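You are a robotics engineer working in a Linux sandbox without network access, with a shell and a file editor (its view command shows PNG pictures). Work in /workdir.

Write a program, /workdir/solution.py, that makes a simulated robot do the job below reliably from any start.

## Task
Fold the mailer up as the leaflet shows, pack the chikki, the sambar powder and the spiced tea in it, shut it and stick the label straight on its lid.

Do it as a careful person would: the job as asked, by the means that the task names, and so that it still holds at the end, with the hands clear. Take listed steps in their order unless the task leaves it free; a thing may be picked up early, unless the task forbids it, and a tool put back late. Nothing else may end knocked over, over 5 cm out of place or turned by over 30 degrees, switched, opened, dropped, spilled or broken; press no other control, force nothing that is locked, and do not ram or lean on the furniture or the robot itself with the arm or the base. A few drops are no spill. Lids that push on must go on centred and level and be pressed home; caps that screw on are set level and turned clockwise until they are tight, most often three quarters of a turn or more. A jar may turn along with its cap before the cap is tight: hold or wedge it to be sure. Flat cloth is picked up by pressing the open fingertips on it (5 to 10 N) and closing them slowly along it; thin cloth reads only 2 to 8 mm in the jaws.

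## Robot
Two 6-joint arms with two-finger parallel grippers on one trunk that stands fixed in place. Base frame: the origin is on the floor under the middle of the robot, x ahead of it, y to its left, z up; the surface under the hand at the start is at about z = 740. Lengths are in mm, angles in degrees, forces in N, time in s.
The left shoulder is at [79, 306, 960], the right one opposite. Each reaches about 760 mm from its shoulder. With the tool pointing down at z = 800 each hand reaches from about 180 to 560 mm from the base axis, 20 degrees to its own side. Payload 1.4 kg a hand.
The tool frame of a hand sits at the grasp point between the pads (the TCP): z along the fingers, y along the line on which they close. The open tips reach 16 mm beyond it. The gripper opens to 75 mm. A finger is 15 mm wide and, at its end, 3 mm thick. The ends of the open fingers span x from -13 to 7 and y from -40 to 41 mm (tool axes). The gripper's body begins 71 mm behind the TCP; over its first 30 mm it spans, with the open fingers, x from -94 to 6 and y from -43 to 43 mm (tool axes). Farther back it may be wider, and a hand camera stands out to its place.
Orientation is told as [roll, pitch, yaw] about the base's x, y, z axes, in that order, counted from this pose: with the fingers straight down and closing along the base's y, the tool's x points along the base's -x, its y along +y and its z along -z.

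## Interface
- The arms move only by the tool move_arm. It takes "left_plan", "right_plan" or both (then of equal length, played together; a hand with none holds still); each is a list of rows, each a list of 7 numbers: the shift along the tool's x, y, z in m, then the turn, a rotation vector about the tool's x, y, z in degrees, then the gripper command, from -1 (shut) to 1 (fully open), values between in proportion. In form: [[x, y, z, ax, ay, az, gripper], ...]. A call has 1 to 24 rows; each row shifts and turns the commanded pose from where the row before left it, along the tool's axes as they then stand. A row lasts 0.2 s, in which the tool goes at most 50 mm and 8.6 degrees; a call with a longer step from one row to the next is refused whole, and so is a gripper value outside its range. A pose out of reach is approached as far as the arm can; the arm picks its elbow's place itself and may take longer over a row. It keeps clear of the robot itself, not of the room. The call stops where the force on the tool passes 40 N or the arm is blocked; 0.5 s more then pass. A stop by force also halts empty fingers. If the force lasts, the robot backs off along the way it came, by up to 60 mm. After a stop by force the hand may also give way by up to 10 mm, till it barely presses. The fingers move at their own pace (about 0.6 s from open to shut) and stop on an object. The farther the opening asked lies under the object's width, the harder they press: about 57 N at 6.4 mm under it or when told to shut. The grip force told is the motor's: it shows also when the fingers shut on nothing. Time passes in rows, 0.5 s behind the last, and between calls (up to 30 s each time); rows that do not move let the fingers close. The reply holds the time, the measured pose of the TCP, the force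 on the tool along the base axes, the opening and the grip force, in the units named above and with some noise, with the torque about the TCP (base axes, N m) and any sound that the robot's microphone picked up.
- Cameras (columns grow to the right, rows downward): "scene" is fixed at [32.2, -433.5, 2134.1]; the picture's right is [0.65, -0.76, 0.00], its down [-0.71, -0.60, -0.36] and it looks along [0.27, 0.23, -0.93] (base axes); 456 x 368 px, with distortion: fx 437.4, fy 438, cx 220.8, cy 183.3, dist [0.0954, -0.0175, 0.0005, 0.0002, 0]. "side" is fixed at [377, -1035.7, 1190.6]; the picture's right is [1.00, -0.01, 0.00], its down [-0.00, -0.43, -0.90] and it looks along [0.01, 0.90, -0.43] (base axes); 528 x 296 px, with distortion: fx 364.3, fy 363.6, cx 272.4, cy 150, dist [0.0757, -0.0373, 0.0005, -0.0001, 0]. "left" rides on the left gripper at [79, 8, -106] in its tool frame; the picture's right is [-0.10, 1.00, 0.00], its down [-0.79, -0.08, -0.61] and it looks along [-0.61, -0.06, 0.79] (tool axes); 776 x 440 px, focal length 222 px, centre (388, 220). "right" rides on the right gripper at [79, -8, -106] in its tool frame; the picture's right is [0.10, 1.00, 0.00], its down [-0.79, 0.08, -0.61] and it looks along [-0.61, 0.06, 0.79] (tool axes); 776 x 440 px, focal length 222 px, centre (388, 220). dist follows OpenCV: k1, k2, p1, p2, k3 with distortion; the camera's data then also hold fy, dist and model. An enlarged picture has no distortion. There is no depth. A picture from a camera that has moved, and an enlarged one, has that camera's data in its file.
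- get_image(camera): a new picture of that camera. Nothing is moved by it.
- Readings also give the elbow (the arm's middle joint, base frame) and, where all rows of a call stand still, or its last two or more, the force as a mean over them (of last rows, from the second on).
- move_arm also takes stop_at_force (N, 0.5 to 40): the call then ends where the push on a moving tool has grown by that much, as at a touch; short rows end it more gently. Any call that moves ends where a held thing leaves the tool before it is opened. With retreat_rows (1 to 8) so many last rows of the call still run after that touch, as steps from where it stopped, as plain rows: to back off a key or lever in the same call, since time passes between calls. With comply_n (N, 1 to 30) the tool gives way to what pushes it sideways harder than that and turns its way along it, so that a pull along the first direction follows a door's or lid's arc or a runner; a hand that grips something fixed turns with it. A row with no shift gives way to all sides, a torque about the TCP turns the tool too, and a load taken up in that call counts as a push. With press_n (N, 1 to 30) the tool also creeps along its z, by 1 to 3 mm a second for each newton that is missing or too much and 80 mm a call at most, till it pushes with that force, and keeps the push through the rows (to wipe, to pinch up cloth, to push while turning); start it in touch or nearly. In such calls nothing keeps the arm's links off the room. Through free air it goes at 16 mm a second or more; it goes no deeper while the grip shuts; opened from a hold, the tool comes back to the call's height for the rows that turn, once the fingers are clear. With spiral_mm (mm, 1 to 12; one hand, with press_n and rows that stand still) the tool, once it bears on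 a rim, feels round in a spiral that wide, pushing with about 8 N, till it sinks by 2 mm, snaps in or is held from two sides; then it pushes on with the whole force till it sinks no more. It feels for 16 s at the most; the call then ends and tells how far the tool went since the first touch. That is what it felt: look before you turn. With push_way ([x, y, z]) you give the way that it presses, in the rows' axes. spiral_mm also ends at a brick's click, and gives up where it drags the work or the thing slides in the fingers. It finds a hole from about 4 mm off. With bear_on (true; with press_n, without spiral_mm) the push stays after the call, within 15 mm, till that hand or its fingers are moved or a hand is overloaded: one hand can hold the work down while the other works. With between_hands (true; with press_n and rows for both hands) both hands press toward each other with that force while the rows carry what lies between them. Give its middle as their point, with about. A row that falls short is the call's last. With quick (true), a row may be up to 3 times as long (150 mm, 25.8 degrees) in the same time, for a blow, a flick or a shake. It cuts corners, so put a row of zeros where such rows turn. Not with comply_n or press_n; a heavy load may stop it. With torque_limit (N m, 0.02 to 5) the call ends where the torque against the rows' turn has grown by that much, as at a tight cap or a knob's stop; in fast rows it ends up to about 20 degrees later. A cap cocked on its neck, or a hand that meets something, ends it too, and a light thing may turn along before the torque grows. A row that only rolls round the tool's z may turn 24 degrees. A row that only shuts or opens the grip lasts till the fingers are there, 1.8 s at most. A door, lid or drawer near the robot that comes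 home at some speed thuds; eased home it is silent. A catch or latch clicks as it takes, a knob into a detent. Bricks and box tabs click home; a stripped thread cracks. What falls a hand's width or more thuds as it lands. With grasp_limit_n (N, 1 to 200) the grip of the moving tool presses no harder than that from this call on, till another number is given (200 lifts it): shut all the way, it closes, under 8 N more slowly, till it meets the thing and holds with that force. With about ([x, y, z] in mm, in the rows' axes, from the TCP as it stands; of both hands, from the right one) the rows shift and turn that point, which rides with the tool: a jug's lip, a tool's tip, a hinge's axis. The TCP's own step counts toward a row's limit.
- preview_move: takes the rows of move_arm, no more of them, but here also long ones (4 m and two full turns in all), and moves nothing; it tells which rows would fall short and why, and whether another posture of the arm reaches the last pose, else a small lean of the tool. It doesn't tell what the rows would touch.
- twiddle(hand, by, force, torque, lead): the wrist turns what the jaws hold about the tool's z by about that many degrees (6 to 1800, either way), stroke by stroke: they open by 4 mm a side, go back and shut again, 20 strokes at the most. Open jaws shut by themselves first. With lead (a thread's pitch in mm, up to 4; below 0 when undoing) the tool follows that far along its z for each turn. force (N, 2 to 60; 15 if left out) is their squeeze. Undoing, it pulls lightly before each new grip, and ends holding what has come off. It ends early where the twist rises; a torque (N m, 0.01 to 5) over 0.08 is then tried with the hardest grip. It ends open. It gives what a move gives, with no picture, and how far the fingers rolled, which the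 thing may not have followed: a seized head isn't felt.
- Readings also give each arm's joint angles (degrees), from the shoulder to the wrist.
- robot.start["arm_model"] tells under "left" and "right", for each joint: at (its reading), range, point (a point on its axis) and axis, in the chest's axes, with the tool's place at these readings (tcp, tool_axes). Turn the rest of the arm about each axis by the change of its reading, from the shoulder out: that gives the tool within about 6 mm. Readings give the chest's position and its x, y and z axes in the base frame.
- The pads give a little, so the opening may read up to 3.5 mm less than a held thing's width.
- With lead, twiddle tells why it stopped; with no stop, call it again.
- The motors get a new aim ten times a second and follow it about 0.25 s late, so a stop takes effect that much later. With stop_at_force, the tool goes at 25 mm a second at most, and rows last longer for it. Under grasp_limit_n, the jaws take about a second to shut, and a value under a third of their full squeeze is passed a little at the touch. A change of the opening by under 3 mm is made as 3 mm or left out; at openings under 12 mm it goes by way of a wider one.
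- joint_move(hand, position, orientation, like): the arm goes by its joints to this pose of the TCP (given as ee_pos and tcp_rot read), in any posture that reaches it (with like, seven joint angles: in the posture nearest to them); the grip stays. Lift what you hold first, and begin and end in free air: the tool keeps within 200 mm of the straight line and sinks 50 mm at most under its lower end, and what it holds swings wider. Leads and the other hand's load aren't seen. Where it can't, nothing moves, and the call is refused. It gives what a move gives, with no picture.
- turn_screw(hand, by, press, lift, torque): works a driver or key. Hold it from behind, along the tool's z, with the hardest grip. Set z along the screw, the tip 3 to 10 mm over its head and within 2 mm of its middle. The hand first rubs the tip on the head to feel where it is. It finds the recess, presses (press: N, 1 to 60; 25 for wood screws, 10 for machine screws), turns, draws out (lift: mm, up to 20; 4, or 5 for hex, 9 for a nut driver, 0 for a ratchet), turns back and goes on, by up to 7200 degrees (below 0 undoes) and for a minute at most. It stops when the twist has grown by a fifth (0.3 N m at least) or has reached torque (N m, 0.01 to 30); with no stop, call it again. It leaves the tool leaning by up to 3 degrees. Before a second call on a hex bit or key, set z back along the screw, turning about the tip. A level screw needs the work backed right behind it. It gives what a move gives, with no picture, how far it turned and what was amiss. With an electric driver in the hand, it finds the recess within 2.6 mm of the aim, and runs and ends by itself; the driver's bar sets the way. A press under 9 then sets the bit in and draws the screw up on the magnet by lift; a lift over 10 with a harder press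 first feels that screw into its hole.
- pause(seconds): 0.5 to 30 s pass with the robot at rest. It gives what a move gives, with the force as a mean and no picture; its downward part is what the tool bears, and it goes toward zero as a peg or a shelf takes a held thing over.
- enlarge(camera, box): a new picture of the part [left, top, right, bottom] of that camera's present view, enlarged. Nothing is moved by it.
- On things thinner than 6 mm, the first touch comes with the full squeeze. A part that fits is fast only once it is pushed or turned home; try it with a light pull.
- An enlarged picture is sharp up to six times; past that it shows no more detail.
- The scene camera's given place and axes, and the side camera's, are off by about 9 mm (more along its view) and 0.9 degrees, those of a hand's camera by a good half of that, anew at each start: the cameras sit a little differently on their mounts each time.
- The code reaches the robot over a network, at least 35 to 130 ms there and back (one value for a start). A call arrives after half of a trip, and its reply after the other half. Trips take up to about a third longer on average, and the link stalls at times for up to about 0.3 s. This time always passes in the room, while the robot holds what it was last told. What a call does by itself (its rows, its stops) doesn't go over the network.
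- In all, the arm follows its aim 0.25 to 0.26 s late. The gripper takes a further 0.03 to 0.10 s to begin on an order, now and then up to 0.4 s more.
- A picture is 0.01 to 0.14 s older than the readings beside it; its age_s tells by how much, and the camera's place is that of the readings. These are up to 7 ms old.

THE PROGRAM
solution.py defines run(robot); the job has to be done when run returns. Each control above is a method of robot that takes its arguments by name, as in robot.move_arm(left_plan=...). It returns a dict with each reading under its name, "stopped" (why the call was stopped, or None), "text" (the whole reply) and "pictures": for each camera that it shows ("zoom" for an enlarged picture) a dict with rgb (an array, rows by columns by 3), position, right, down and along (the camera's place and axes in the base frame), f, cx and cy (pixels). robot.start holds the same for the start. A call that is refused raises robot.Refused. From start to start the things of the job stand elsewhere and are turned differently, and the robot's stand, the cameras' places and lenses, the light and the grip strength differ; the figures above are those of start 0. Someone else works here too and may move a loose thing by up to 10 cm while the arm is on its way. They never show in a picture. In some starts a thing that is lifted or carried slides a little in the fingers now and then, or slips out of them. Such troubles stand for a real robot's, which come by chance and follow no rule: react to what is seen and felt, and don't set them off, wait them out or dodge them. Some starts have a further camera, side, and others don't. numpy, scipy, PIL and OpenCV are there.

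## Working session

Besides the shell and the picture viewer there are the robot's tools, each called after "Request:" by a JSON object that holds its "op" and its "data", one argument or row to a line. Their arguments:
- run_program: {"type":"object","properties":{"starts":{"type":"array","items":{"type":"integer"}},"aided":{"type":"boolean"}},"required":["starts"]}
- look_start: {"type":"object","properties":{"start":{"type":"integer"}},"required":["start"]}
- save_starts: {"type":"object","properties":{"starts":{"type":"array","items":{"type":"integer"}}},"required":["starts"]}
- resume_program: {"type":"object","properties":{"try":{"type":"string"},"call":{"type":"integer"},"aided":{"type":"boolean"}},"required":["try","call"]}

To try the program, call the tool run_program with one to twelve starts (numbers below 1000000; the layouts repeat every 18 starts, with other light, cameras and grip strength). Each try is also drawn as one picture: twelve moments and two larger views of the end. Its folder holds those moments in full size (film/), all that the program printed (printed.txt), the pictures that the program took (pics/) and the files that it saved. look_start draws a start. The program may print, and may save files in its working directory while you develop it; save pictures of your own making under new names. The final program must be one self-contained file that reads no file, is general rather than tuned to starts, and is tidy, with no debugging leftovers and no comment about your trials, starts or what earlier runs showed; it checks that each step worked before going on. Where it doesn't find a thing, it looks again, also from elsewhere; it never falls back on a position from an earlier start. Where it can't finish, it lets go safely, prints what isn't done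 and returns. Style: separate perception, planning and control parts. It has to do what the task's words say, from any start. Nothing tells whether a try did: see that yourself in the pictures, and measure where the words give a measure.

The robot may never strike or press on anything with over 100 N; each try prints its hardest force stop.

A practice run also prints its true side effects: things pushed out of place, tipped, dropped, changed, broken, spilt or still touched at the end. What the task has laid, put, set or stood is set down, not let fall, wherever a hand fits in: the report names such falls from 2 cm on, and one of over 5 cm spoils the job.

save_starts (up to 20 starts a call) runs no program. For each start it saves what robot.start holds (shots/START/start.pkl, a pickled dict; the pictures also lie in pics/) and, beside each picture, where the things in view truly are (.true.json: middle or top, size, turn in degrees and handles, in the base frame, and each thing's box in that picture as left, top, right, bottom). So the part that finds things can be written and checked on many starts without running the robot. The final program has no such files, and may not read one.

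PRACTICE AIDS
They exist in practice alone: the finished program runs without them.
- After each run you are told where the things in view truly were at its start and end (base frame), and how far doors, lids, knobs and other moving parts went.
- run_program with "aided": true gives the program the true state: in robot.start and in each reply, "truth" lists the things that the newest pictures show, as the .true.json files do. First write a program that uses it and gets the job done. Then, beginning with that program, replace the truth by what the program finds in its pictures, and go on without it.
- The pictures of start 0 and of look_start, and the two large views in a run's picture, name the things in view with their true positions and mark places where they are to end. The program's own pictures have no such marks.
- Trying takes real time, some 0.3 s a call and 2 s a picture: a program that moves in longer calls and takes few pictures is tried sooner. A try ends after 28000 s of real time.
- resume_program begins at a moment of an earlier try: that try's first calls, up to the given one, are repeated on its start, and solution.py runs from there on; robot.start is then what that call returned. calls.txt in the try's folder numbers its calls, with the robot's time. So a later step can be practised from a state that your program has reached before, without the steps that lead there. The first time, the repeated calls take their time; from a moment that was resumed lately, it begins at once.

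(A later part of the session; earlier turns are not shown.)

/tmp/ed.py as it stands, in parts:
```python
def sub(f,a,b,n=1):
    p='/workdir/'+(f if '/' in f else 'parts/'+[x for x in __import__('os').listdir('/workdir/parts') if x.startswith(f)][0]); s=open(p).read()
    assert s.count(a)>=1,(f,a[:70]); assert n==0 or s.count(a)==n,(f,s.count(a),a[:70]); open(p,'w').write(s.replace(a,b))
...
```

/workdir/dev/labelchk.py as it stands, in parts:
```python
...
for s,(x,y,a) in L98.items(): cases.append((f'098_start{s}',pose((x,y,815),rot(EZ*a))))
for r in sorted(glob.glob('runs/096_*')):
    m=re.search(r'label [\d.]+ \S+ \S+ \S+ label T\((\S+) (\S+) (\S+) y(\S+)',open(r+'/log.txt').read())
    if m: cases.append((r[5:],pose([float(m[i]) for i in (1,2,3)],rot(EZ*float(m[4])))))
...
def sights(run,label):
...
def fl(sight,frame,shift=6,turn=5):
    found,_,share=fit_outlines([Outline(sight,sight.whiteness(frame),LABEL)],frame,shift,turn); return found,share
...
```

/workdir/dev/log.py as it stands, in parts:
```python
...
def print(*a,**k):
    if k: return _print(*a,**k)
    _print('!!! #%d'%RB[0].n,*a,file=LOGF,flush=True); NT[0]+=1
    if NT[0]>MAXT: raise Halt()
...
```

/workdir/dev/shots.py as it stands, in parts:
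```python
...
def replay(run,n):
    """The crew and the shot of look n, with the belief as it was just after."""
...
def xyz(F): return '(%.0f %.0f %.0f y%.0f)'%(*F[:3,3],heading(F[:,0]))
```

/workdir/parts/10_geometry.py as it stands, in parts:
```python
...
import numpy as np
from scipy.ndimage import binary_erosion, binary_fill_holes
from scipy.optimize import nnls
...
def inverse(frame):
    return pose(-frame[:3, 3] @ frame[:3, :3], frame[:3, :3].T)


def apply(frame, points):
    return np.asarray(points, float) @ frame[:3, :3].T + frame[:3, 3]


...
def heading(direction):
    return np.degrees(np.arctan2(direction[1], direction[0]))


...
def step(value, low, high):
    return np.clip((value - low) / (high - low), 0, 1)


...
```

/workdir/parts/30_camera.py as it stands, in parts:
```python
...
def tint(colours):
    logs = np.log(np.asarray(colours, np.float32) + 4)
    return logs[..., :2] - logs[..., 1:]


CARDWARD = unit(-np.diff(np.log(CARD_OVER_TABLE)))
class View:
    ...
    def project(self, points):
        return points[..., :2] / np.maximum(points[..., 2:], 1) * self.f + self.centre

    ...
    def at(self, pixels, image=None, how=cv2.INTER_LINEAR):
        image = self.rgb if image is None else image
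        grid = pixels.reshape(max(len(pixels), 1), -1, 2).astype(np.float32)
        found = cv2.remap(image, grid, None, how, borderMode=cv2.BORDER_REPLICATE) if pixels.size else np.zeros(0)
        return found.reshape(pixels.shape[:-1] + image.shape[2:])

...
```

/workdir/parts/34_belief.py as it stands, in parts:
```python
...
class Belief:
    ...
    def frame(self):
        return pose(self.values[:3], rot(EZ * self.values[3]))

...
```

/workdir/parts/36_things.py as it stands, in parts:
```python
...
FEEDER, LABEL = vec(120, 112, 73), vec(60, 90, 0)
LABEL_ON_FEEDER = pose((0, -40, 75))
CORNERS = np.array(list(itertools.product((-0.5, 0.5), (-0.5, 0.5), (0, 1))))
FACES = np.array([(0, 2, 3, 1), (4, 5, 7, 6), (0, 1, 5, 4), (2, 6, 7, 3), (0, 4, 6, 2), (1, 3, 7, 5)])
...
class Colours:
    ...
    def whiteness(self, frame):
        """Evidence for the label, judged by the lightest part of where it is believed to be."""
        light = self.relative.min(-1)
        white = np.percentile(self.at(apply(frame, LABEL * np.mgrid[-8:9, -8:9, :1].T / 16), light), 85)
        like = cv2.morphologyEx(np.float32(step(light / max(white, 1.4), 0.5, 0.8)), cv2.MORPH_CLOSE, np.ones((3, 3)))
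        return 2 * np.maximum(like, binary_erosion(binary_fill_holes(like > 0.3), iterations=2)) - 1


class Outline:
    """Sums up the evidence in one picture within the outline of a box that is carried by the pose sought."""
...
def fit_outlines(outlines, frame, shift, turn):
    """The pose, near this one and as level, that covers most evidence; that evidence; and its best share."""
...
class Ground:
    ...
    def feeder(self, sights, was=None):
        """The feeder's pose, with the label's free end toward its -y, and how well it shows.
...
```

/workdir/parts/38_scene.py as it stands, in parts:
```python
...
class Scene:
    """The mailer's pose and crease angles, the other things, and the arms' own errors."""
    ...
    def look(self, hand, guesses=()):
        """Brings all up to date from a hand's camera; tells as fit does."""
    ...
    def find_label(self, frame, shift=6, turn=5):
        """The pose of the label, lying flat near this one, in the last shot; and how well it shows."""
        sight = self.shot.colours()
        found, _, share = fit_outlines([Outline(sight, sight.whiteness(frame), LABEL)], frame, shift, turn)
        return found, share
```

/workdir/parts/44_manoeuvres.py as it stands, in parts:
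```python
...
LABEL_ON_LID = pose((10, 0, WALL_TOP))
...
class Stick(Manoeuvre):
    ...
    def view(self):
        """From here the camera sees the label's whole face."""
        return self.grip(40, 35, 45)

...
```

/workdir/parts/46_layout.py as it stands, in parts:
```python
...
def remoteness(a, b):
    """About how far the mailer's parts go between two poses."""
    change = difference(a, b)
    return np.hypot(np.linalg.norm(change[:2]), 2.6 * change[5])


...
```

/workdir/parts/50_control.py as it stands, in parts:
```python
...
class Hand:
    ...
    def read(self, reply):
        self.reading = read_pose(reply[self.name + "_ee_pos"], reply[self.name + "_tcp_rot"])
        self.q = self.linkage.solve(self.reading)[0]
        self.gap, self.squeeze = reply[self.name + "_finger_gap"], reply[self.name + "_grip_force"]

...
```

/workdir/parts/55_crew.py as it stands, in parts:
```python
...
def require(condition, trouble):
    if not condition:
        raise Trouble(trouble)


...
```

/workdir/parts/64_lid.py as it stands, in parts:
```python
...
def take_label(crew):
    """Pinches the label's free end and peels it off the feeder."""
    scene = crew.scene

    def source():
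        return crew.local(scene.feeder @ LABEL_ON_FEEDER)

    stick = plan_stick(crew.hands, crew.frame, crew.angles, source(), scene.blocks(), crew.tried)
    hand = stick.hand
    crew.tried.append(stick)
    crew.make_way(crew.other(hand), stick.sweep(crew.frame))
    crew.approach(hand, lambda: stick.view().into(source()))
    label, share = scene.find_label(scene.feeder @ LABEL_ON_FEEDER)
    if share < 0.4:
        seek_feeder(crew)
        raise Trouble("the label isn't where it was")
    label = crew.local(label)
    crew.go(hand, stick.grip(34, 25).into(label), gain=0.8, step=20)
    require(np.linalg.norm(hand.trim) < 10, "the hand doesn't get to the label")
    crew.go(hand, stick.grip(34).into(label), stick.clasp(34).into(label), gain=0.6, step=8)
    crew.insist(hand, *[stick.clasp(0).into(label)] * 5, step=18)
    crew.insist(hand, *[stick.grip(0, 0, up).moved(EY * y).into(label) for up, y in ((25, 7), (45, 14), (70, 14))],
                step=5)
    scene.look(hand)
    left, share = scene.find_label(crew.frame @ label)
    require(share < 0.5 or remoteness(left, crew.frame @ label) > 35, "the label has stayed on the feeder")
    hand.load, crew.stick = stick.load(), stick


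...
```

View /workdir/viz/m.png

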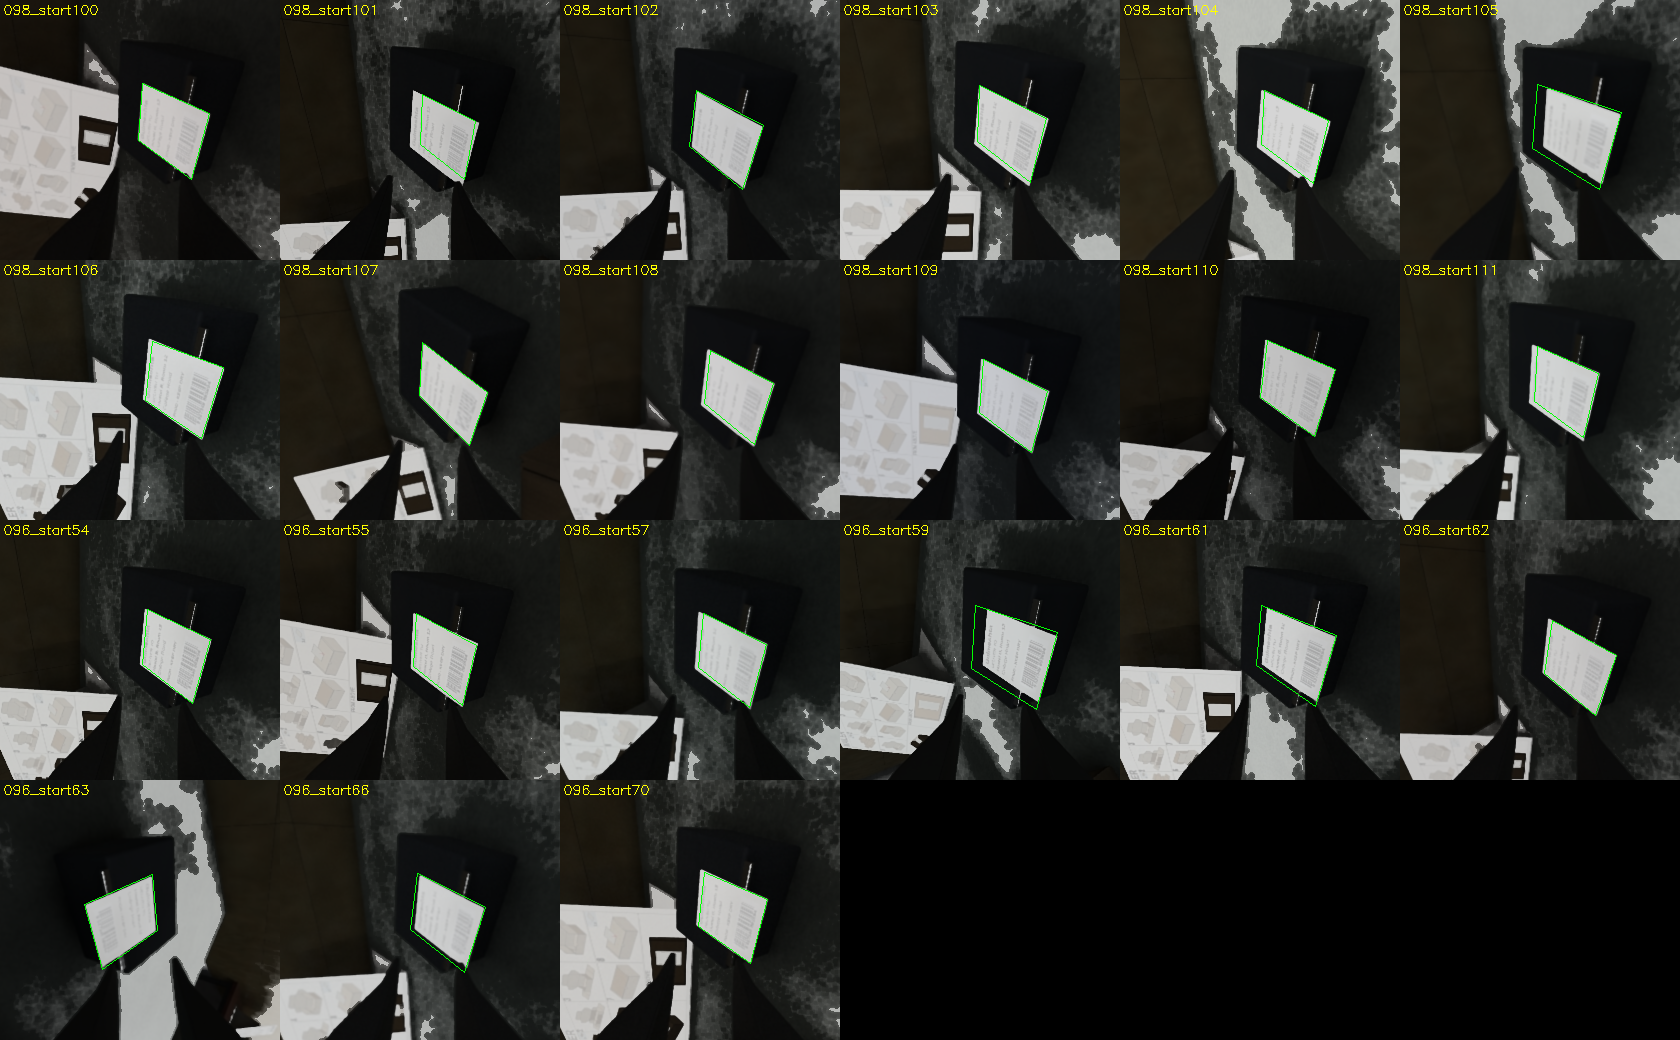

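```bash
cd /workdir && cat > /tmp/e1.py <<'E'
exec(open('dev/ed.py').read())
sub('36','''        return 2 * np.maximum(like, binary_erosion(binary_fill_holes(like > 0.3), iterations=2)) - 1
''','''        rim = self.view.project(apply(inverse(self.camera) @ frame, CORNERS[FACES[0]] * LABEL))
        _, holes, stats, _ = cv2.connectedComponentsWithStats(np.uint8(like <= 0.3), connectivity=4)
        printed = (stats[:, 4] < cv2.contourArea(np.float32(rim)) / 2)[holes]
        return 2 * np.maximum(like, binary_erosion((like > 0.3) | printed, iterations=2)) - 1
''')
sub('36','''judged by the lightest part of where it is believed to be."""''','''judged by the lightest part of where it is believed to be; print is filled in."""''')
sub('10','binary_erosion, binary_fill_holes','binary_erosion')
sub('38','''        return found, share
''','''        return found, share

    def label_left(self, frame):
        """Whether the last shot shows paper where the label, at this pose, lay on the dark feeder."""
        sight = self.shot.colours()
        return sight.at(apply(frame, np.mgrid[-22:23:4, -10:39:4, :1].T), sight.like["paper"]).mean() > 0.35
''')
sub('64','''    left, share = scene.find_label(crew.frame @ label)
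    require(share < 0.5 or remoteness(left, crew.frame @ label) > 35, "the label has stayed on the feeder")
''','''    require(not scene.label_left(crew.frame @ label), "the label has stayed on the feeder")
''')
E
grep -n "binary_fill_holes" parts/*.py; python3 /tmp/e1.py; cat > /tmp/l3.py <<'E'
__name__='x'
exec(open('dev/labelchk.py').read())
class S:
    def __init__(s,c): s.c=c
    def colours(s): return s.c
class Sc: pass
for run,label in cases:
    r=sights(run,label)
    if not r: continue
    (a,b),f=r; F,s0=fl(a,label,8,5); G,s1=fl(b,F); o=[]
    for c in (a,b): x=Sc(); x.shot=S(c); o.append(Scene.label_left(x,F))
    print(run,'%.2f %s after %.2f'%(s0,xyz(F),s1),o)
# the final look at the lid, old and new evidence
from scipy.ndimage import binary_fill_holes
def old(self,frame):
    light=self.relative.min(-1); white=np.percentile(self.at(apply(frame, LABEL * np.mgrid[-8:9, -8:9, :1].T / 16), light), 85)
    like = cv2.morphologyEx(np.float32(step(light / max(white, 1.4), 0.5, 0.8)), cv2.MORPH_CLOSE, np.ones((3, 3)))
    return 2 * np.maximum(like, binary_erosion(binary_fill_holes(like > 0.3), iterations=2)) - 1
for run in sorted(glob.glob('runs/096_*')):
    L=open(run+'/log.txt').read(); ns=re.findall(r'#(\d+) look[^\n]*\n    label ([\d.-]+)',L)
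    for n,sh in (ns[:1]+ns[2:3]):
        c,shot=replay(run[5:],int(n)); s=shot.colours(); first_=(n,sh)==ns[0]
        fr=c.scene.feeder@LABEL_ON_FEEDER if first_ else c.frame@LABEL_ON_LID; o=[]
        for ev in (old(s,fr),s.whiteness(fr)):
            F,_,share=fit_outlines([Outline(s,ev,LABEL)],fr,*((6,5) if first_ else (10,12))); o.append('%.2f (%.1f %.1f %.1f)'%(share,*F[:2,3],heading(F[:,0])))
        print(run,n,sh,*o)
E
python3 /tmp/l3.py; python3 - <<'E'
import cv2,numpy as np
a=cv2.imread('runs/098_start103/pics/624_right.png')[170:400,420:700]; cv2.imwrite('viz/m.png',cv2.resize(a,None,fx=3,fy=3,interpolation=cv2.INTER_CUBIC))
E
grep -n -B3 -A2 "^LABEL_ON_LID" parts/44_manoeuvres.py
```

```text
parts/10_geometry.py:12:from scipy.ndimage import binary_erosion, binary_fill_holes
parts/36_things.py:62:        return 2 * np.maximum(like, binary_erosion(binary_fill_holes(like > 0.3), iterations=2)) - 1
098_start100 0.98 (546 -313 815 y-72) after -0.01 [np.True_, np.False_]
098_start101 0.96 (544 -167 815 y-98) after -0.47 [np.True_, np.False_]
098_start102 0.90 (532 -213 815 y-98) after -0.96 [np.True_, np.False_]
098_start103 0.99 (671 -216 815 y-94) after -0.44 [np.True_, np.False_]
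098_start104 0.99 (421 -234 815 y-110) after -0.98 [np.True_, np.False_]
098_start105 0.61 (667 -205 815 y-111) after -0.50 [np.True_, np.False_]
098_start106 1.00 (493 -249 815 y-93) after -0.09 [np.True_, np.False_]
098_start107 0.98 (503 -122 815 y-120) after 0.08 [np.True_, np.False_]
098_start108 0.99 (576 -318 815 y-80) after -0.10 [np.True_, np.False_]
098_start109 0.99 (601 -304 815 y-71) after 0.09 [np.True_, np.False_]
098_start110 0.98 (546 -251 815 y-74) after -0.48 [np.True_, np.False_]
098_start111 0.99 (573 -343 815 y-80) after -0.53 [np.True_, np.False_]
096_start54 0.99 (579 -314 815 y-79) after -0.09 [np.True_, np.False_]
096_start55 1.00 (607 -303 815 y-72) after -0.06 [np.True_, np.False_]
096_start57 0.98 (564 -344 815 y-80) after -0.05 [np.True_, np.False_]
096_start59 0.53 (544 -174 815 y-62) after 0.01 [np.True_, np.False_]
096_start61 0.74 (561 -174 815 y-83) after 0.07 [np.True_, np.False_]
096_start62 0.99 (553 -385 815 y-87) after -0.05 [np.True_, np.False_]
096_start63 0.87 (593 -62 815 y-126) after -0.32 [np.True_, np.False_]
096_start66 0.79 (527 -211 815 y-99) after -0.28 [np.True_, np.False_]
096_start70 1.01 (504 -240 815 y-94) after -0.45 [np.True_, np.False_]
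runs/096_start54 526 0.98 0.98 (566.1 -321.8 -78.9) 0.98 (566.4 -321.9 -77.9)
runs/096_start54 556 1.00 0.98 (362.7 -18.6 -88.9) 0.95 (363.4 -18.5 -89.1)
runs/096_start55 508 0.98 0.97 (600.7 -301.7 -71.4) 0.98 (601.4 -301.9 -70.7)
runs/096_start55 538 1.00 0.99 (357.7 -8.1 -95.9) 0.94 (357.7 -8.1 -95.8)
runs/096_start57 517 0.95 0.95 (558.0 -360.0 -83.0) 0.95 (558.0 -360.0 -83.0)
runs/096_start57 547 1.01 0.99 (367.7 -1.3 -91.4) 1.00 (368.1 -1.2 -90.9)
runs/096_start59 585 0.98 0.97 (557.7 -152.0 -63.6) 0.96 (557.4 -151.9 -63.5)
runs/096_start59 615 1.01 1.01 (361.8 -19.0 -92.5) 0.99 (361.7 -18.9 -92.8)
runs/096_start60 530 0.97 0.97 (422.7 -295.9 -81.0) 0.95 (422.7 -295.9 -81.0)
runs/096_start60 560 0.03 0.87 (372.1 -23.7 -89.5) 0.87 (372.2 -23.6 -89.4)
runs/096_start61 587 0.95 0.97 (574.7 -182.2 -85.6) 0.93 (574.8 -182.3 -85.9)
runs/096_start61 617 1.00 0.98 (368.2 -7.9 -91.8) 0.95 (367.6 -7.9 -90.9)
runs/096_start62 486 0.98 0.98 (546.6 -394.4 -89.9) 0.98 (546.6 -394.4 -89.9)
runs/096_start62 516 1.00 0.99 (367.1 -1.8 -90.8) 0.99 (367.2 -1.8 -91.0)
runs/096_start63 581 0.97 0.98 (595.2 -63.9 -125.6) 0.98 (595.2 -63.9 -125.6)
runs/096_start63 611 1.00 0.99 (358.7 -14.9 -100.2) 1.00 (359.1 -15.1 -99.8)
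runs/096_start66 590 0.96 0.96 (537.6 -207.6 -98.2) 0.96 (537.6 -207.6 -98.2)
runs/096_start66 620 1.01 0.99 (357.2 9.5 -93.8) 0.99 (357.2 9.4 -93.8)
runs/096_start70 560 1.00 1.00 (486.5 -239.0 -92.9) 1.00 (486.5 -239.0 -92.9)
runs/096_start70 591 0.99 0.99 (352.5 -5.4 -87.3) 0.99 (352.8 -5.4 -87.8)
504-
505-# x and height at which each carton lies in the box, well clear of the wings that slide down beside the walls
506-BERTHS = {"chikki": (38, 0), "sambar powder": (-19, 0), "spiced tea": (-19, 22)}
507:LABEL_ON_LID = pose((10, 0, WALL_TOP))
508-
509-
```

View /workdir/runs/098_start101/film.png

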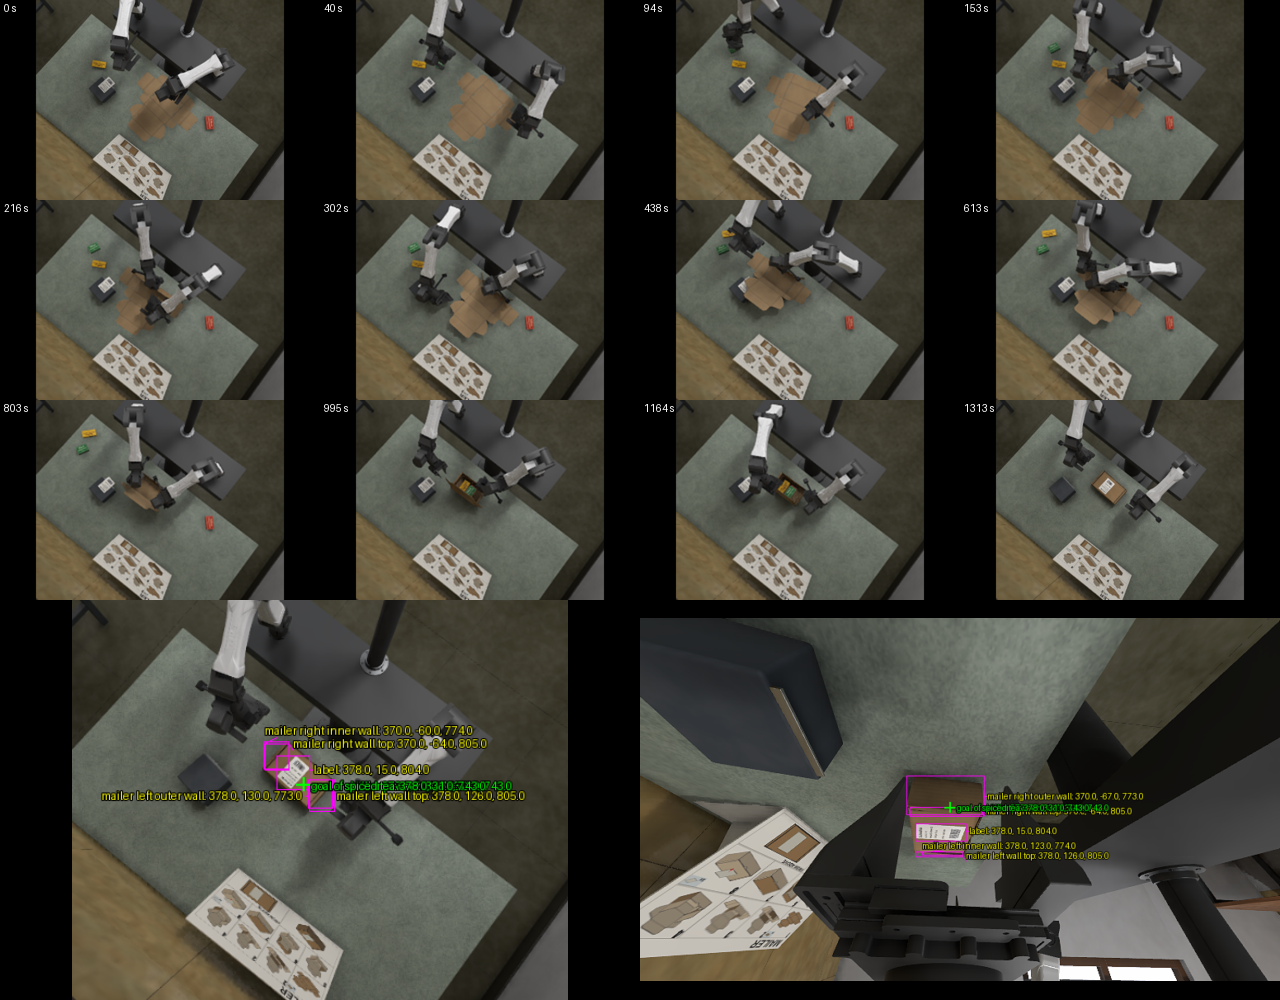

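View /workdir/viz/m.png

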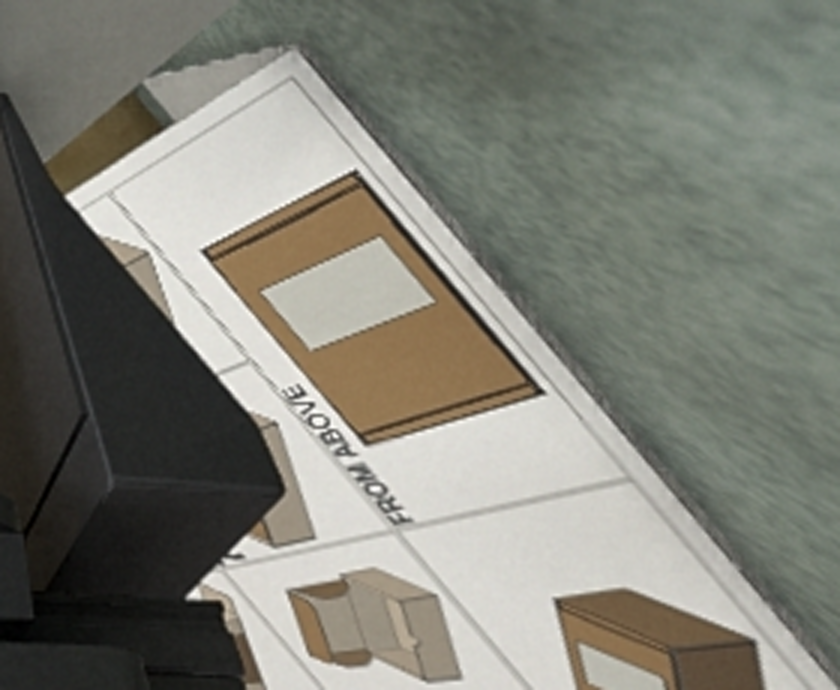

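```bash
cd /workdir && cat > /tmp/l4.py <<'E'
__name__='x'
exec(open('dev/labelchk.py').read())
for run,label in cases:
    r=sights(run,label)
    if not r: continue
    for c in r[0]:
        rgb=cv2.resize(c.view.rgb,None,fx=3,fy=3,interpolation=cv2.INTER_CUBIC); t=tint(np.maximum(rgb,0))@CARDWARD
        white=(rgb.min(-1)/c.view.table.mean()>1.05)&(np.abs(t)<0.2)
        n,lab,st,_=cv2.connectedComponentsWithStats(np.uint8(~white),connectivity=4)
        for i in range(1,n):
            if not 6000<st[i,4]<60000: continue
            cs,h=cv2.findContours(np.uint8(lab==i),cv2.RETR_CCOMP,cv2.CHAIN_APPROX_NONE); cs=sorted(cs,key=cv2.contourArea)[::-1]
            if len(cs)<2 or cv2.contourArea(cs[1])<0.1*cv2.contourArea(cs[0]): continue
            o,l=(cv2.approxPolyDP(k,0.03*cv2.arcLength(k,True),True)[:,0] for k in cs[:2])
            if len(o)!=4 or len(l)!=4: continue
            o=o[np.argsort(np.arctan2(*(o-o.mean(0)).T[::-1]))]
            H=cv2.getPerspectiveTransform(np.float32(o),np.float32([(-.5,-.5),(.5,-.5),(.5,.5),(-.5,.5)])); q=cv2.perspectiveTransform(np.float32(l)[None],H)[0]
            size=np.ptp(q,axis=0); k=size.argmin(); print(run,'offset along %.0f mm, across %.0f mm; size %.0f x %.0f'%(q.mean(0)[k]*199,q.mean(0)[1-k]*122,size[k]*199,size[1-k]*122))
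E
python3 /tmp/l4.py; (python3 dev/dry.py 5 > /tmp/d5.txt 2>&1); tail -n 3 /tmp/d5.txt; grep -h "!!!\|CRASH\|END" viz/dry5/log.txt | cut -c1-200; grep -n "find_label\|label_left" dev/dry.py
```

```text
098_start100 offset along -20 mm, across 0 mm; size 61 x 92
098_start109 offset along -20 mm, across 0 mm; size 68 x 96
098_start109 offset along -18 mm, across 0 mm; size 67 x 99
096_start55 offset along -20 mm, across 1 mm; size 63 x 91
096_start61 offset along -20 mm, across -0 mm; size 62 x 94
CRASH ^^^^^^^^^^^^^^^^^^^^^^^^^^^^^^^^^^^^^^^^^^^^^^^^^^^^^^^^^^^^^^^^^^^^^^^^^^^^^^^^^^^^^^^
END #513 t1066 cpu98 E(365 5 -90) front=88/0 back=88/0 lid=90/0 flap=90/0 fe+=90/0 be+=90/0 w+=91/0 o+=90/0 t+=85/0 i+=95/0 fe-=90/0 be-=90/0 w-=91/0 o-=90/0 t-=85/0 i-=95/0    
32:Scene.look=look; Scene.learn_fingertips=lambda *a:None; Scene.sharpen_carton=lambda s,n:True; Scene.find_label=lambda s,F,*a:(F,0 if not a and CREW[0].tried[-1].hand.aim.gap<1 else 1)
```

```bash
cd /workdir && grep -A14 CRASH viz/dry5/log.txt | tail -n 9 | cut -c1-160; sed -i 's/^LABEL_ON_LID = pose((10, 0, WALL_TOP))/LABEL_ON_LID = pose((17, 0, WALL_TOP))  # a little to the right, as on the leaflet/' parts/44_manoeuvres.py && sed -i 's/Scene.sharpen_carton=lambda s,n:True;/Scene.sharpen_carton=lambda s,n:True; Scene.label_left=lambda s,F:False;/' dev/dry.py; (python3 dev/dry.py 9 > /tmp/d9.txt 2>&1 &); python3 dev/dry.py 5 > /tmp/d5.txt 2>&1; sleep 15; grep -h "!!!\|CRASH\|END\|plan_stick" viz/dry5/log.txt viz/dry9/log.txt | cut -c1-200; for d in 5 9; do tail -n 60 viz/dry$d/log.txt | grep "choose\|route" | cut -c1-150; done; ./build.sh; awk 'length>120' solution.py | wc -l; python3 -c "import solution"; diff solution.py solution_v10.py
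```

```text
    ~~~~~~^^
  File "/workdir/parts/70_job.py", line 76, in <lambda>
    crew.ensure("sticking the label on", lambda: crew.scene.label is not None, lambda: stick_label(crew), 3)
                                                                                       ~~~~~~~~~~~^^^^^^
  File "log.py", line 56, in g
  File "log.py", line 56, in g
  File "/workdir/parts/64_lid.py", line 160, in stick_label
    take_label(crew)
    ~~~~~~~~~~^^^^^^
   plan_stick right (0, 35, -1) 1.9J6 1.9J6 1.6t0 2.1front 1.4flap
END #539 t1125 cpu125 E(365 5 -90) front=88/0 back=88/0 lid=90/0 flap=90/0 fe+=90/0 be+=90/0 w+=91/0 o+=90/0 t+=85/0 i+=95/0 fe-=90/0 be-=90/0 w-=91/0 o-=90/0 t-=85/0 i-=95/0    
   plan_stick left (0, 35, 1) 1.5front 1.6front 1.0lid 2.1front 1.4flap
END #521 t1103 cpu119 E(375 5 -90) front=88/0 back=88/0 lid=90/0 flap=90/0 fe+=90/0 be+=90/0 w+=91/0 o+=90/0 t+=85/0 i+=95/0 fe-=90/0 be-=90/0 w-=91/0 o-=90/0 t-=85/0 i-=95/0    
   choose Press L 1.30 ([17. 28. 66.],t15>-180,c159) 
   route room 11 4
   choose Press L 1.30 ([17.  0. 66.],t15>-180,c134) 
   choose Press L 1.30 ([ 17. -20.  66.],t15>-180,c159) 
   choose Press L 1.30 ([ 17. -36.  66.],t15>-180,c159) 
   choose Press R 1.30 ([17. 28. 66.],t15>0,c21) 
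   route room 10 4
   choose Press R 1.30 ([17.  0. 66.],t15>0,c46) 
   choose Press R 1.30 ([ 17. -20.  66.],t15>0,c21) 
   choose Press R 1.30 ([ 17. -36.  66.],t15>0,c0) 
0
12c12
< from scipy.ndimage import binary_erosion
---
> from scipy.ndimage import binary_erosion, binary_fill_holes
807c807
<         """Evidence for the label, judged by the lightest part of where it is believed to be; print is filled in."""
---
>         """Evidence for the label, judged by the lightest part of where it is believed to be."""
811,814c811
<         rim = self.view.project(apply(inverse(self.camera) @ frame, CORNERS[FACES[0]] * LABEL))
<         _, holes, stats, _ = cv2.connectedComponentsWithStats(np.uint8(like <= 0.3), connectivity=4)
<         printed = (stats[:, 4] < cv2.contourArea(np.float32(rim)) / 2)[holes]
<         return 2 * np.maximum(like, binary_erosion((like > 0.3) | printed, iterations=2)) - 1
---
>         return 2 * np.maximum(like, binary_erosion(binary_fill_holes(like > 0.3), iterations=2)) - 1
1194,1198d1190
<     def label_left(self, frame):
<         """Whether the last shot shows paper where the label, at this pose, lay on the dark feeder."""
<         sight = self.shot.colours()
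<         return sight.at(apply(frame, np.mgrid[-22:23:4, -10:39:4, :1].T), sight.like["paper"]).mean() > 0.35
< 
1990c1982
< LABEL_ON_LID = pose((17, 0, WALL_TOP))  # a little to the right, as on the leaflet
---
> LABEL_ON_LID = pose((10, 0, WALL_TOP))
3411c3403,3404
<     require(not scene.label_left(crew.frame @ label), "the label has stayed on the feeder")
---
>     left, share = scene.find_label(crew.frame @ label)
>     require(share < 0.5 or remoteness(left, crew.frame @ label) > 35, "the label has stayed on the feeder")
```

```bash
cd /workdir && cp -r parts parts_v11 && cp solution.py solution_v11.py && md5sum solution.py
```

```text
cb759881d36baf6b43445c7e248310a2  solution.py
```

Request:
{"op": "run_program", "data": {
  "starts": [112,113,114,115,116,117,118,119,120,121,122,123],
  "aided": false
}}

```text
start 112: the program ran to its end; ended at 1201 s after 613 calls; force stops 0; side effects: none; picture: runs/099_start112/film.png
truly, at the start (base frame, mm): mailer middle [424.0, 96.0, 741.0], turned -89.0 degrees; chikki middle [410.0, -355.0, 749.0], turned -132.0 degrees; mailer inside top [428.0, 96.0, 743.0], turned -89.0 degrees; sambar powder middle [544.0, 401.0, 751.0], turned -81.0 degrees; spiced tea middle [351.0, -229.0, 751.0], turned -136.0 degrees; label middle [558.0, -235.0, 815.0], turned -80.0 degrees; mailer front wall middle [334.0, 94.0, 741.0], turned to 0.0 degrees (shut 90.0, open 0.0); mailer left front ear middle [333.0, 215.0, 741.0], turned to -0.0 degrees (shut 90.0, open 0.0); mailer left outer wall middle [422.0, 226.0, 741.0], turned to -0.0 degrees (shut 90.0, open 0.0); mailer right front ear middle [338.0, -27.0, 741.0], turned to -0.0 degrees (shut 90.0, open 0.0); mailer left wall top middle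 [421.0, 260.0, 741.0], turned to 0.0 degrees (shut 90.0, open 0.0); mailer left inner wall middle [420.0, 295.0, 741.0], turned to 0.0 degrees (shut 90.0, open 0.0); mailer right outer wall middle [427.0, -34.0, 741.0], turned to -0.0 degrees (shut 90.0, open 0.0); mailer back wall middle [515.0, 98.0, 741.0], turned to -0.0 degrees (shut 90.0, open 0.0); mailer left back ear middle [511.0, 219.0, 741.0], turned to 0.0 degrees (shut 90.0, open 0.0); mailer right wall top middle [428.0, -69.0, 741.0], turned to 0.0 degrees (shut 90.0, open 0.0)
truly, at the end (base frame, mm): mailer middle [384.0, 13.0, 741.0], turned -88.0 degrees; chikki middle [389.0, -25.0, 752.0], turned -178.0 degrees; mailer inside top [388.0, 13.0, 743.0], turned -88.0 degrees; sambar powder middle [386.0, 33.0, 754.0], turned 1.0 degrees; spiced tea middle [387.0, 32.0, 776.0], turned -178.0 degrees; label middle [388.0, -6.0, 804.0], turned -88.0 degrees; mailer right wall top middle [387.0, -82.0, 805.0], turned to 82.9 degrees (shut 90.0, open 0.0); mailer left wall top middle [380.0, 108.0, 805.0], turned to 87.8 degrees (shut 90.0, open 0.0); mailer right outer wall middle [387.0, -85.0, 773.0], turned to 89.6 degrees (shut 90.0, open 0.0); mailer left outer wall middle [380.0, 111.0, 773.0], turned to 89.6 degrees (shut 90.0, open 0.0); mailer right front ear middle [354.0, -83.0, 772.0], turned to 89.5 degrees (shut 90.0, open 0.0); mailer right inner wall middle [387.0, -78.0, 774.0], turned to 96.4 degrees (shut 90.0, open 0.0); mailer left front ear middle [347.0, 107.0, 772.0], turned to 89.5 degrees (shut 90.0, open 0.0); mailer right lid wing middle [387.0, -73.0, 779.0], turned to 92.2 degrees (shut 90.0, open 0.0); mailer left inner wall middle [380.0, 104.0, 774.0], turned to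 91.6 degrees (shut 90.0, open 0.0); mailer left lid wing middle [381.0, 98.0, 779.0], turned to 94.0 degrees (shut 90.0, open 0.0)
truly, parts that move: mailer front wall turns from 90 (shut) to 0 (open) degrees: 0 at the start, 0 to 147.2 on the way, 89.3 at the end; mailer left front ear turns from 90 (shut) to 0 (open) degrees: -0 at the start, -28.5 to 144.9 on the way, 89.5 at the end; mailer left outer wall turns from 90 (shut) to 0 (open) degrees: -0 at the start, -0.1 to 90.4 on the way, 89.6 at the end; mailer right front ear turns from 90 (shut) to 0 (open) degrees: -0 at the start, -28.5 to 145 on the way, 89.5 at the end; mailer left wall top turns from 90 (shut) to 0 (open) degrees: 0 at the start, -0.9 to 98 on the way, 87.8 at the end; mailer left inner wall turns from 90 (shut) to 0 (open) degrees: 0 at the start, 0 to 107.2 on the way, 91.6 at the end; mailer right outer wall turns from 90 (shut) to 0 (open) degrees: -0 at the start, -0.1 to 90.4 on the way, 89.6 at the end; mailer back wall turns from 90 (shut) to 0 (open) degrees: -0 at the start, -0.2 to 121.1 on the way, 91.1 at the end

start 113: the program ran to its end; ended at 1215 s after 598 calls; force stops 1, the hardest at 40 N; side effects: none; picture: runs/099_start113/film.png
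truly, at the start (base frame, mm): mailer middle [373.0, 136.0, 741.0], turned -107.0 degrees; chikki middle [305.0, -264.0, 749.0], turned 180.0 degrees; mailer inside top [377.0, 135.0, 743.0], turned -107.0 degrees; sambar powder middle [371.0, 499.0, 751.0], turned -101.0 degrees; spiced tea middle [342.0, -162.0, 751.0], turned 143.0 degrees; label middle [550.0, -161.0, 815.0], turned -65.0 degrees; mailer right inner wall middle [313.0, -54.0, 741.0], turned to 0.0 degrees (shut 90.0, open 0.0); mailer right wall top middle [324.0, -22.0, 741.0], turned to 0.0 degrees (shut 90.0, open 0.0); mailer right outer wall middle [334.0, 12.0, 741.0], turned to -0.0 degrees (shut 90.0, open 0.0); mailer right back ear middle [422.0, -7.0, 741.0], turned to 0.0 degrees (shut 90.0, open 0.0); mailer right front ear middle [252.0, 47.0, 741.0], turned to -0.0 degrees (shut 90.0, open 0.0); mailer left front ear middle [324.0, 278.0, 741.0], turned to -0.0 degrees (shut 90.0, open 0.0); mailer front wall middle [287.0, 163.0, 741.0], turned to 0.0 degrees (shut 90.0, open 0.0); mailer left outer wall middle [412.0, 260.0, 741.0], turned to -0.0 degrees (shut 90.0, open 0.0); mailer left wall top middle [422.0, 293.0, 741.0], turned to 0.0 degrees (shut 90.0, open 0.0); mailer left inner wall middle [432.0, 326.0, 741.0], turned to 0.0 degrees (shut 90.0, open 0.0)
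truly, at the end (base frame, mm): mailer middle [361.0, -3.0, 741.0], turned -98.0 degrees; chikki middle [360.0, -41.0, 752.0], turned 173.0 degrees; mailer inside top [365.0, -3.0, 743.0], turned -98.0 degrees; sambar powder middle [368.0, 16.0, 754.0], turned 172.0 degrees; spiced tea middle [372.0, 16.0, 776.0], turned 172.0 degrees; label middle [361.0, -20.0, 804.0], turned -98.0 degrees; mailer right wall top middle [349.0, -97.0, 805.0], turned to 89.5 degrees (shut 90.0, open 0.0); mailer left wall top middle [374.0, 92.0, 805.0], turned to 85.5 degrees (shut 90.0, open 0.0); mailer right outer wall middle [348.0, -100.0, 773.0], turned to 89.6 degrees (shut 90.0, open 0.0); mailer left front ear middle [341.0, 96.0, 772.0], turned to 89.5 degrees (shut 90.0, open 0.0); mailer left outer wall middle [374.0, 95.0, 773.0], turned to 89.6 degrees (shut 90.0, open 0.0); mailer right back ear middle [381.0, -101.0, 771.0], turned to 89.5 degrees (shut 90.0, open 0.0); mailer right inner wall middle [349.0, -93.0, 774.0], turned to 89.8 degrees (shut 90.0, open 0.0); mailer left inner wall middle [373.0, 88.0, 774.0], turned to 93.9 degrees (shut 90.0, open 0.0); mailer right lid wing middle [351.0, -88.0, 779.0], turned to 92.8 degrees (shut 90.0, open 0.0); mailer left lid wing middle [373.0, 83.0, 779.0], turned to 92.1 degrees (shut 90.0, open 0.0)
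truly, parts that move: mailer right inner wall turns from 90 (shut) to 0 (open) degrees: 0 at the start, 0 to 108.3 on the way, 89.8 at the end; mailer right wall top turns from 90 (shut) to 0 (open) degrees: 0 at the start, -2.7 to 98.7 on the way, 89.5 at the end; mailer right outer wall turns from 90 (shut) to 0 (open) degrees: -0 at the start, -0.2 to 90.4 on the way, 89.6 at the end; mailer right back ear turns from 90 (shut) to 0 (open) degrees: 0 at the start, -1.4 to 121.8 on the way, 89.5 at the end; mailer right front ear turns from 90 (shut) to 0 (open) degrees: -0 at the start, -67 to 145.6 on the way, 89.5 at the end; mailer left front ear turns from 90 (shut) to 0 (open) degrees: -0 at the start, -67 to 145.4 on the way, 89.5 at the end; mailer front wall turns from 90 (shut) to 0 (open) degrees: 0 at the start, 0 to 157.7 on the way, 89.2 at the end; mailer left outer wall turns from 90 (shut) to 0 (open) degrees: -0 at the start, -0.1 to 90.4 on the way, 89.6 at the end
starting the back wall: stopped in row 12 (left hand): the force on the tool passed its limit at 40 N (the readings are from after the stop); the commanded pose is now the measured one
moving the chikki aside: the fingers shut on nothing

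start 114: the program ran to its end; ended at 1158 s after 569 calls; force stops 0; side effects: none; picture: runs/099_start114/film.png
truly, at the start (base frame, mm): mailer middle [399.0, 138.0, 741.0], turned -125.0 degrees; chikki middle [264.0, -294.0, 749.0], turned 94.0 degrees; mailer inside top [403.0, 136.0, 743.0], turned -125.0 degrees; sambar powder middle [282.0, 369.0, 751.0], turned -91.0 degrees; spiced tea middle [569.0, -153.0, 751.0], turned -112.0 degrees; label middle [417.0, -302.0, 815.0], turned -82.0 degrees; mailer right inner wall middle [285.0, -25.0, 741.0], turned to 0.0 degrees (shut 90.0, open 0.0); mailer right wall top middle [304.0, 3.0, 741.0], turned to 0.0 degrees (shut 90.0, open 0.0); mailer right back ear middle [402.0, -12.0, 741.0], turned to 0.0 degrees (shut 90.0, open 0.0); mailer right outer wall middle [324.0, 32.0, 741.0], turned to -0.0 degrees (shut 90.0, open 0.0); mailer front wall middle [325.0, 190.0, 741.0], turned to 0.0 degrees (shut 90.0, open 0.0); mailer right front ear middle [257.0, 90.0, 741.0], turned to -0.0 degrees (shut 90.0, open 0.0); mailer right lid wing middle [483.0, -56.0, 741.0], turned to 0.0 degrees (shut 90.0, open 0.0); label feeder middle [455.0, -297.0, 777.0], turned -82.0 degrees; mailer left front ear middle [396.0, 288.0, 741.0], turned to -0.0 degrees (shut 90.0, open 0.0); mailer back wall middle [473.0, 86.0, 741.0], turned to -0.0 degrees (shut 90.0, open 0.0)
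truly, at the end (base frame, mm): mailer middle [362.0, 2.0, 741.0], turned -98.0 degrees; chikki middle [359.0, -35.0, 752.0], turned 172.0 degrees; mailer inside top [366.0, 1.0, 743.0], turned -98.0 degrees; sambar powder middle [368.0, 23.0, 754.0], turned 172.0 degrees; spiced tea middle [370.0, 20.0, 776.0], turned 172.0 degrees; label middle [362.0, -20.0, 804.0], turned -99.0 degrees; mailer right wall top middle [348.0, -92.0, 805.0], turned to 87.8 degrees (shut 90.0, open 0.0); mailer left wall top middle [376.0, 96.0, 805.0], turned to 89.1 degrees (shut 90.0, open 0.0); label feeder middle [456.0, -298.0, 777.0], turned -82.0 degrees; mailer left front ear middle [343.0, 101.0, 772.0], turned to 89.5 degrees (shut 90.0, open 0.0); mailer right outer wall middle [347.0, -95.0, 773.0], turned to 89.6 degrees (shut 90.0, open 0.0); mailer left outer wall middle [376.0, 100.0, 773.0], turned to 89.6 degrees (shut 90.0, open 0.0); mailer right back ear middle [380.0, -97.0, 771.0], turned to 89.5 degrees (shut 90.0, open 0.0); mailer left inner wall middle [375.0, 92.0, 774.0], turned to 90.2 degrees (shut 90.0, open 0.0); mailer right inner wall middle [348.0, -88.0, 774.0], turned to 91.5 degrees (shut 90.0, open 0.0); mailer left lid wing middle [375.0, 86.0, 779.0], turned to 94.0 degrees (shut 90.0, open 0.0)
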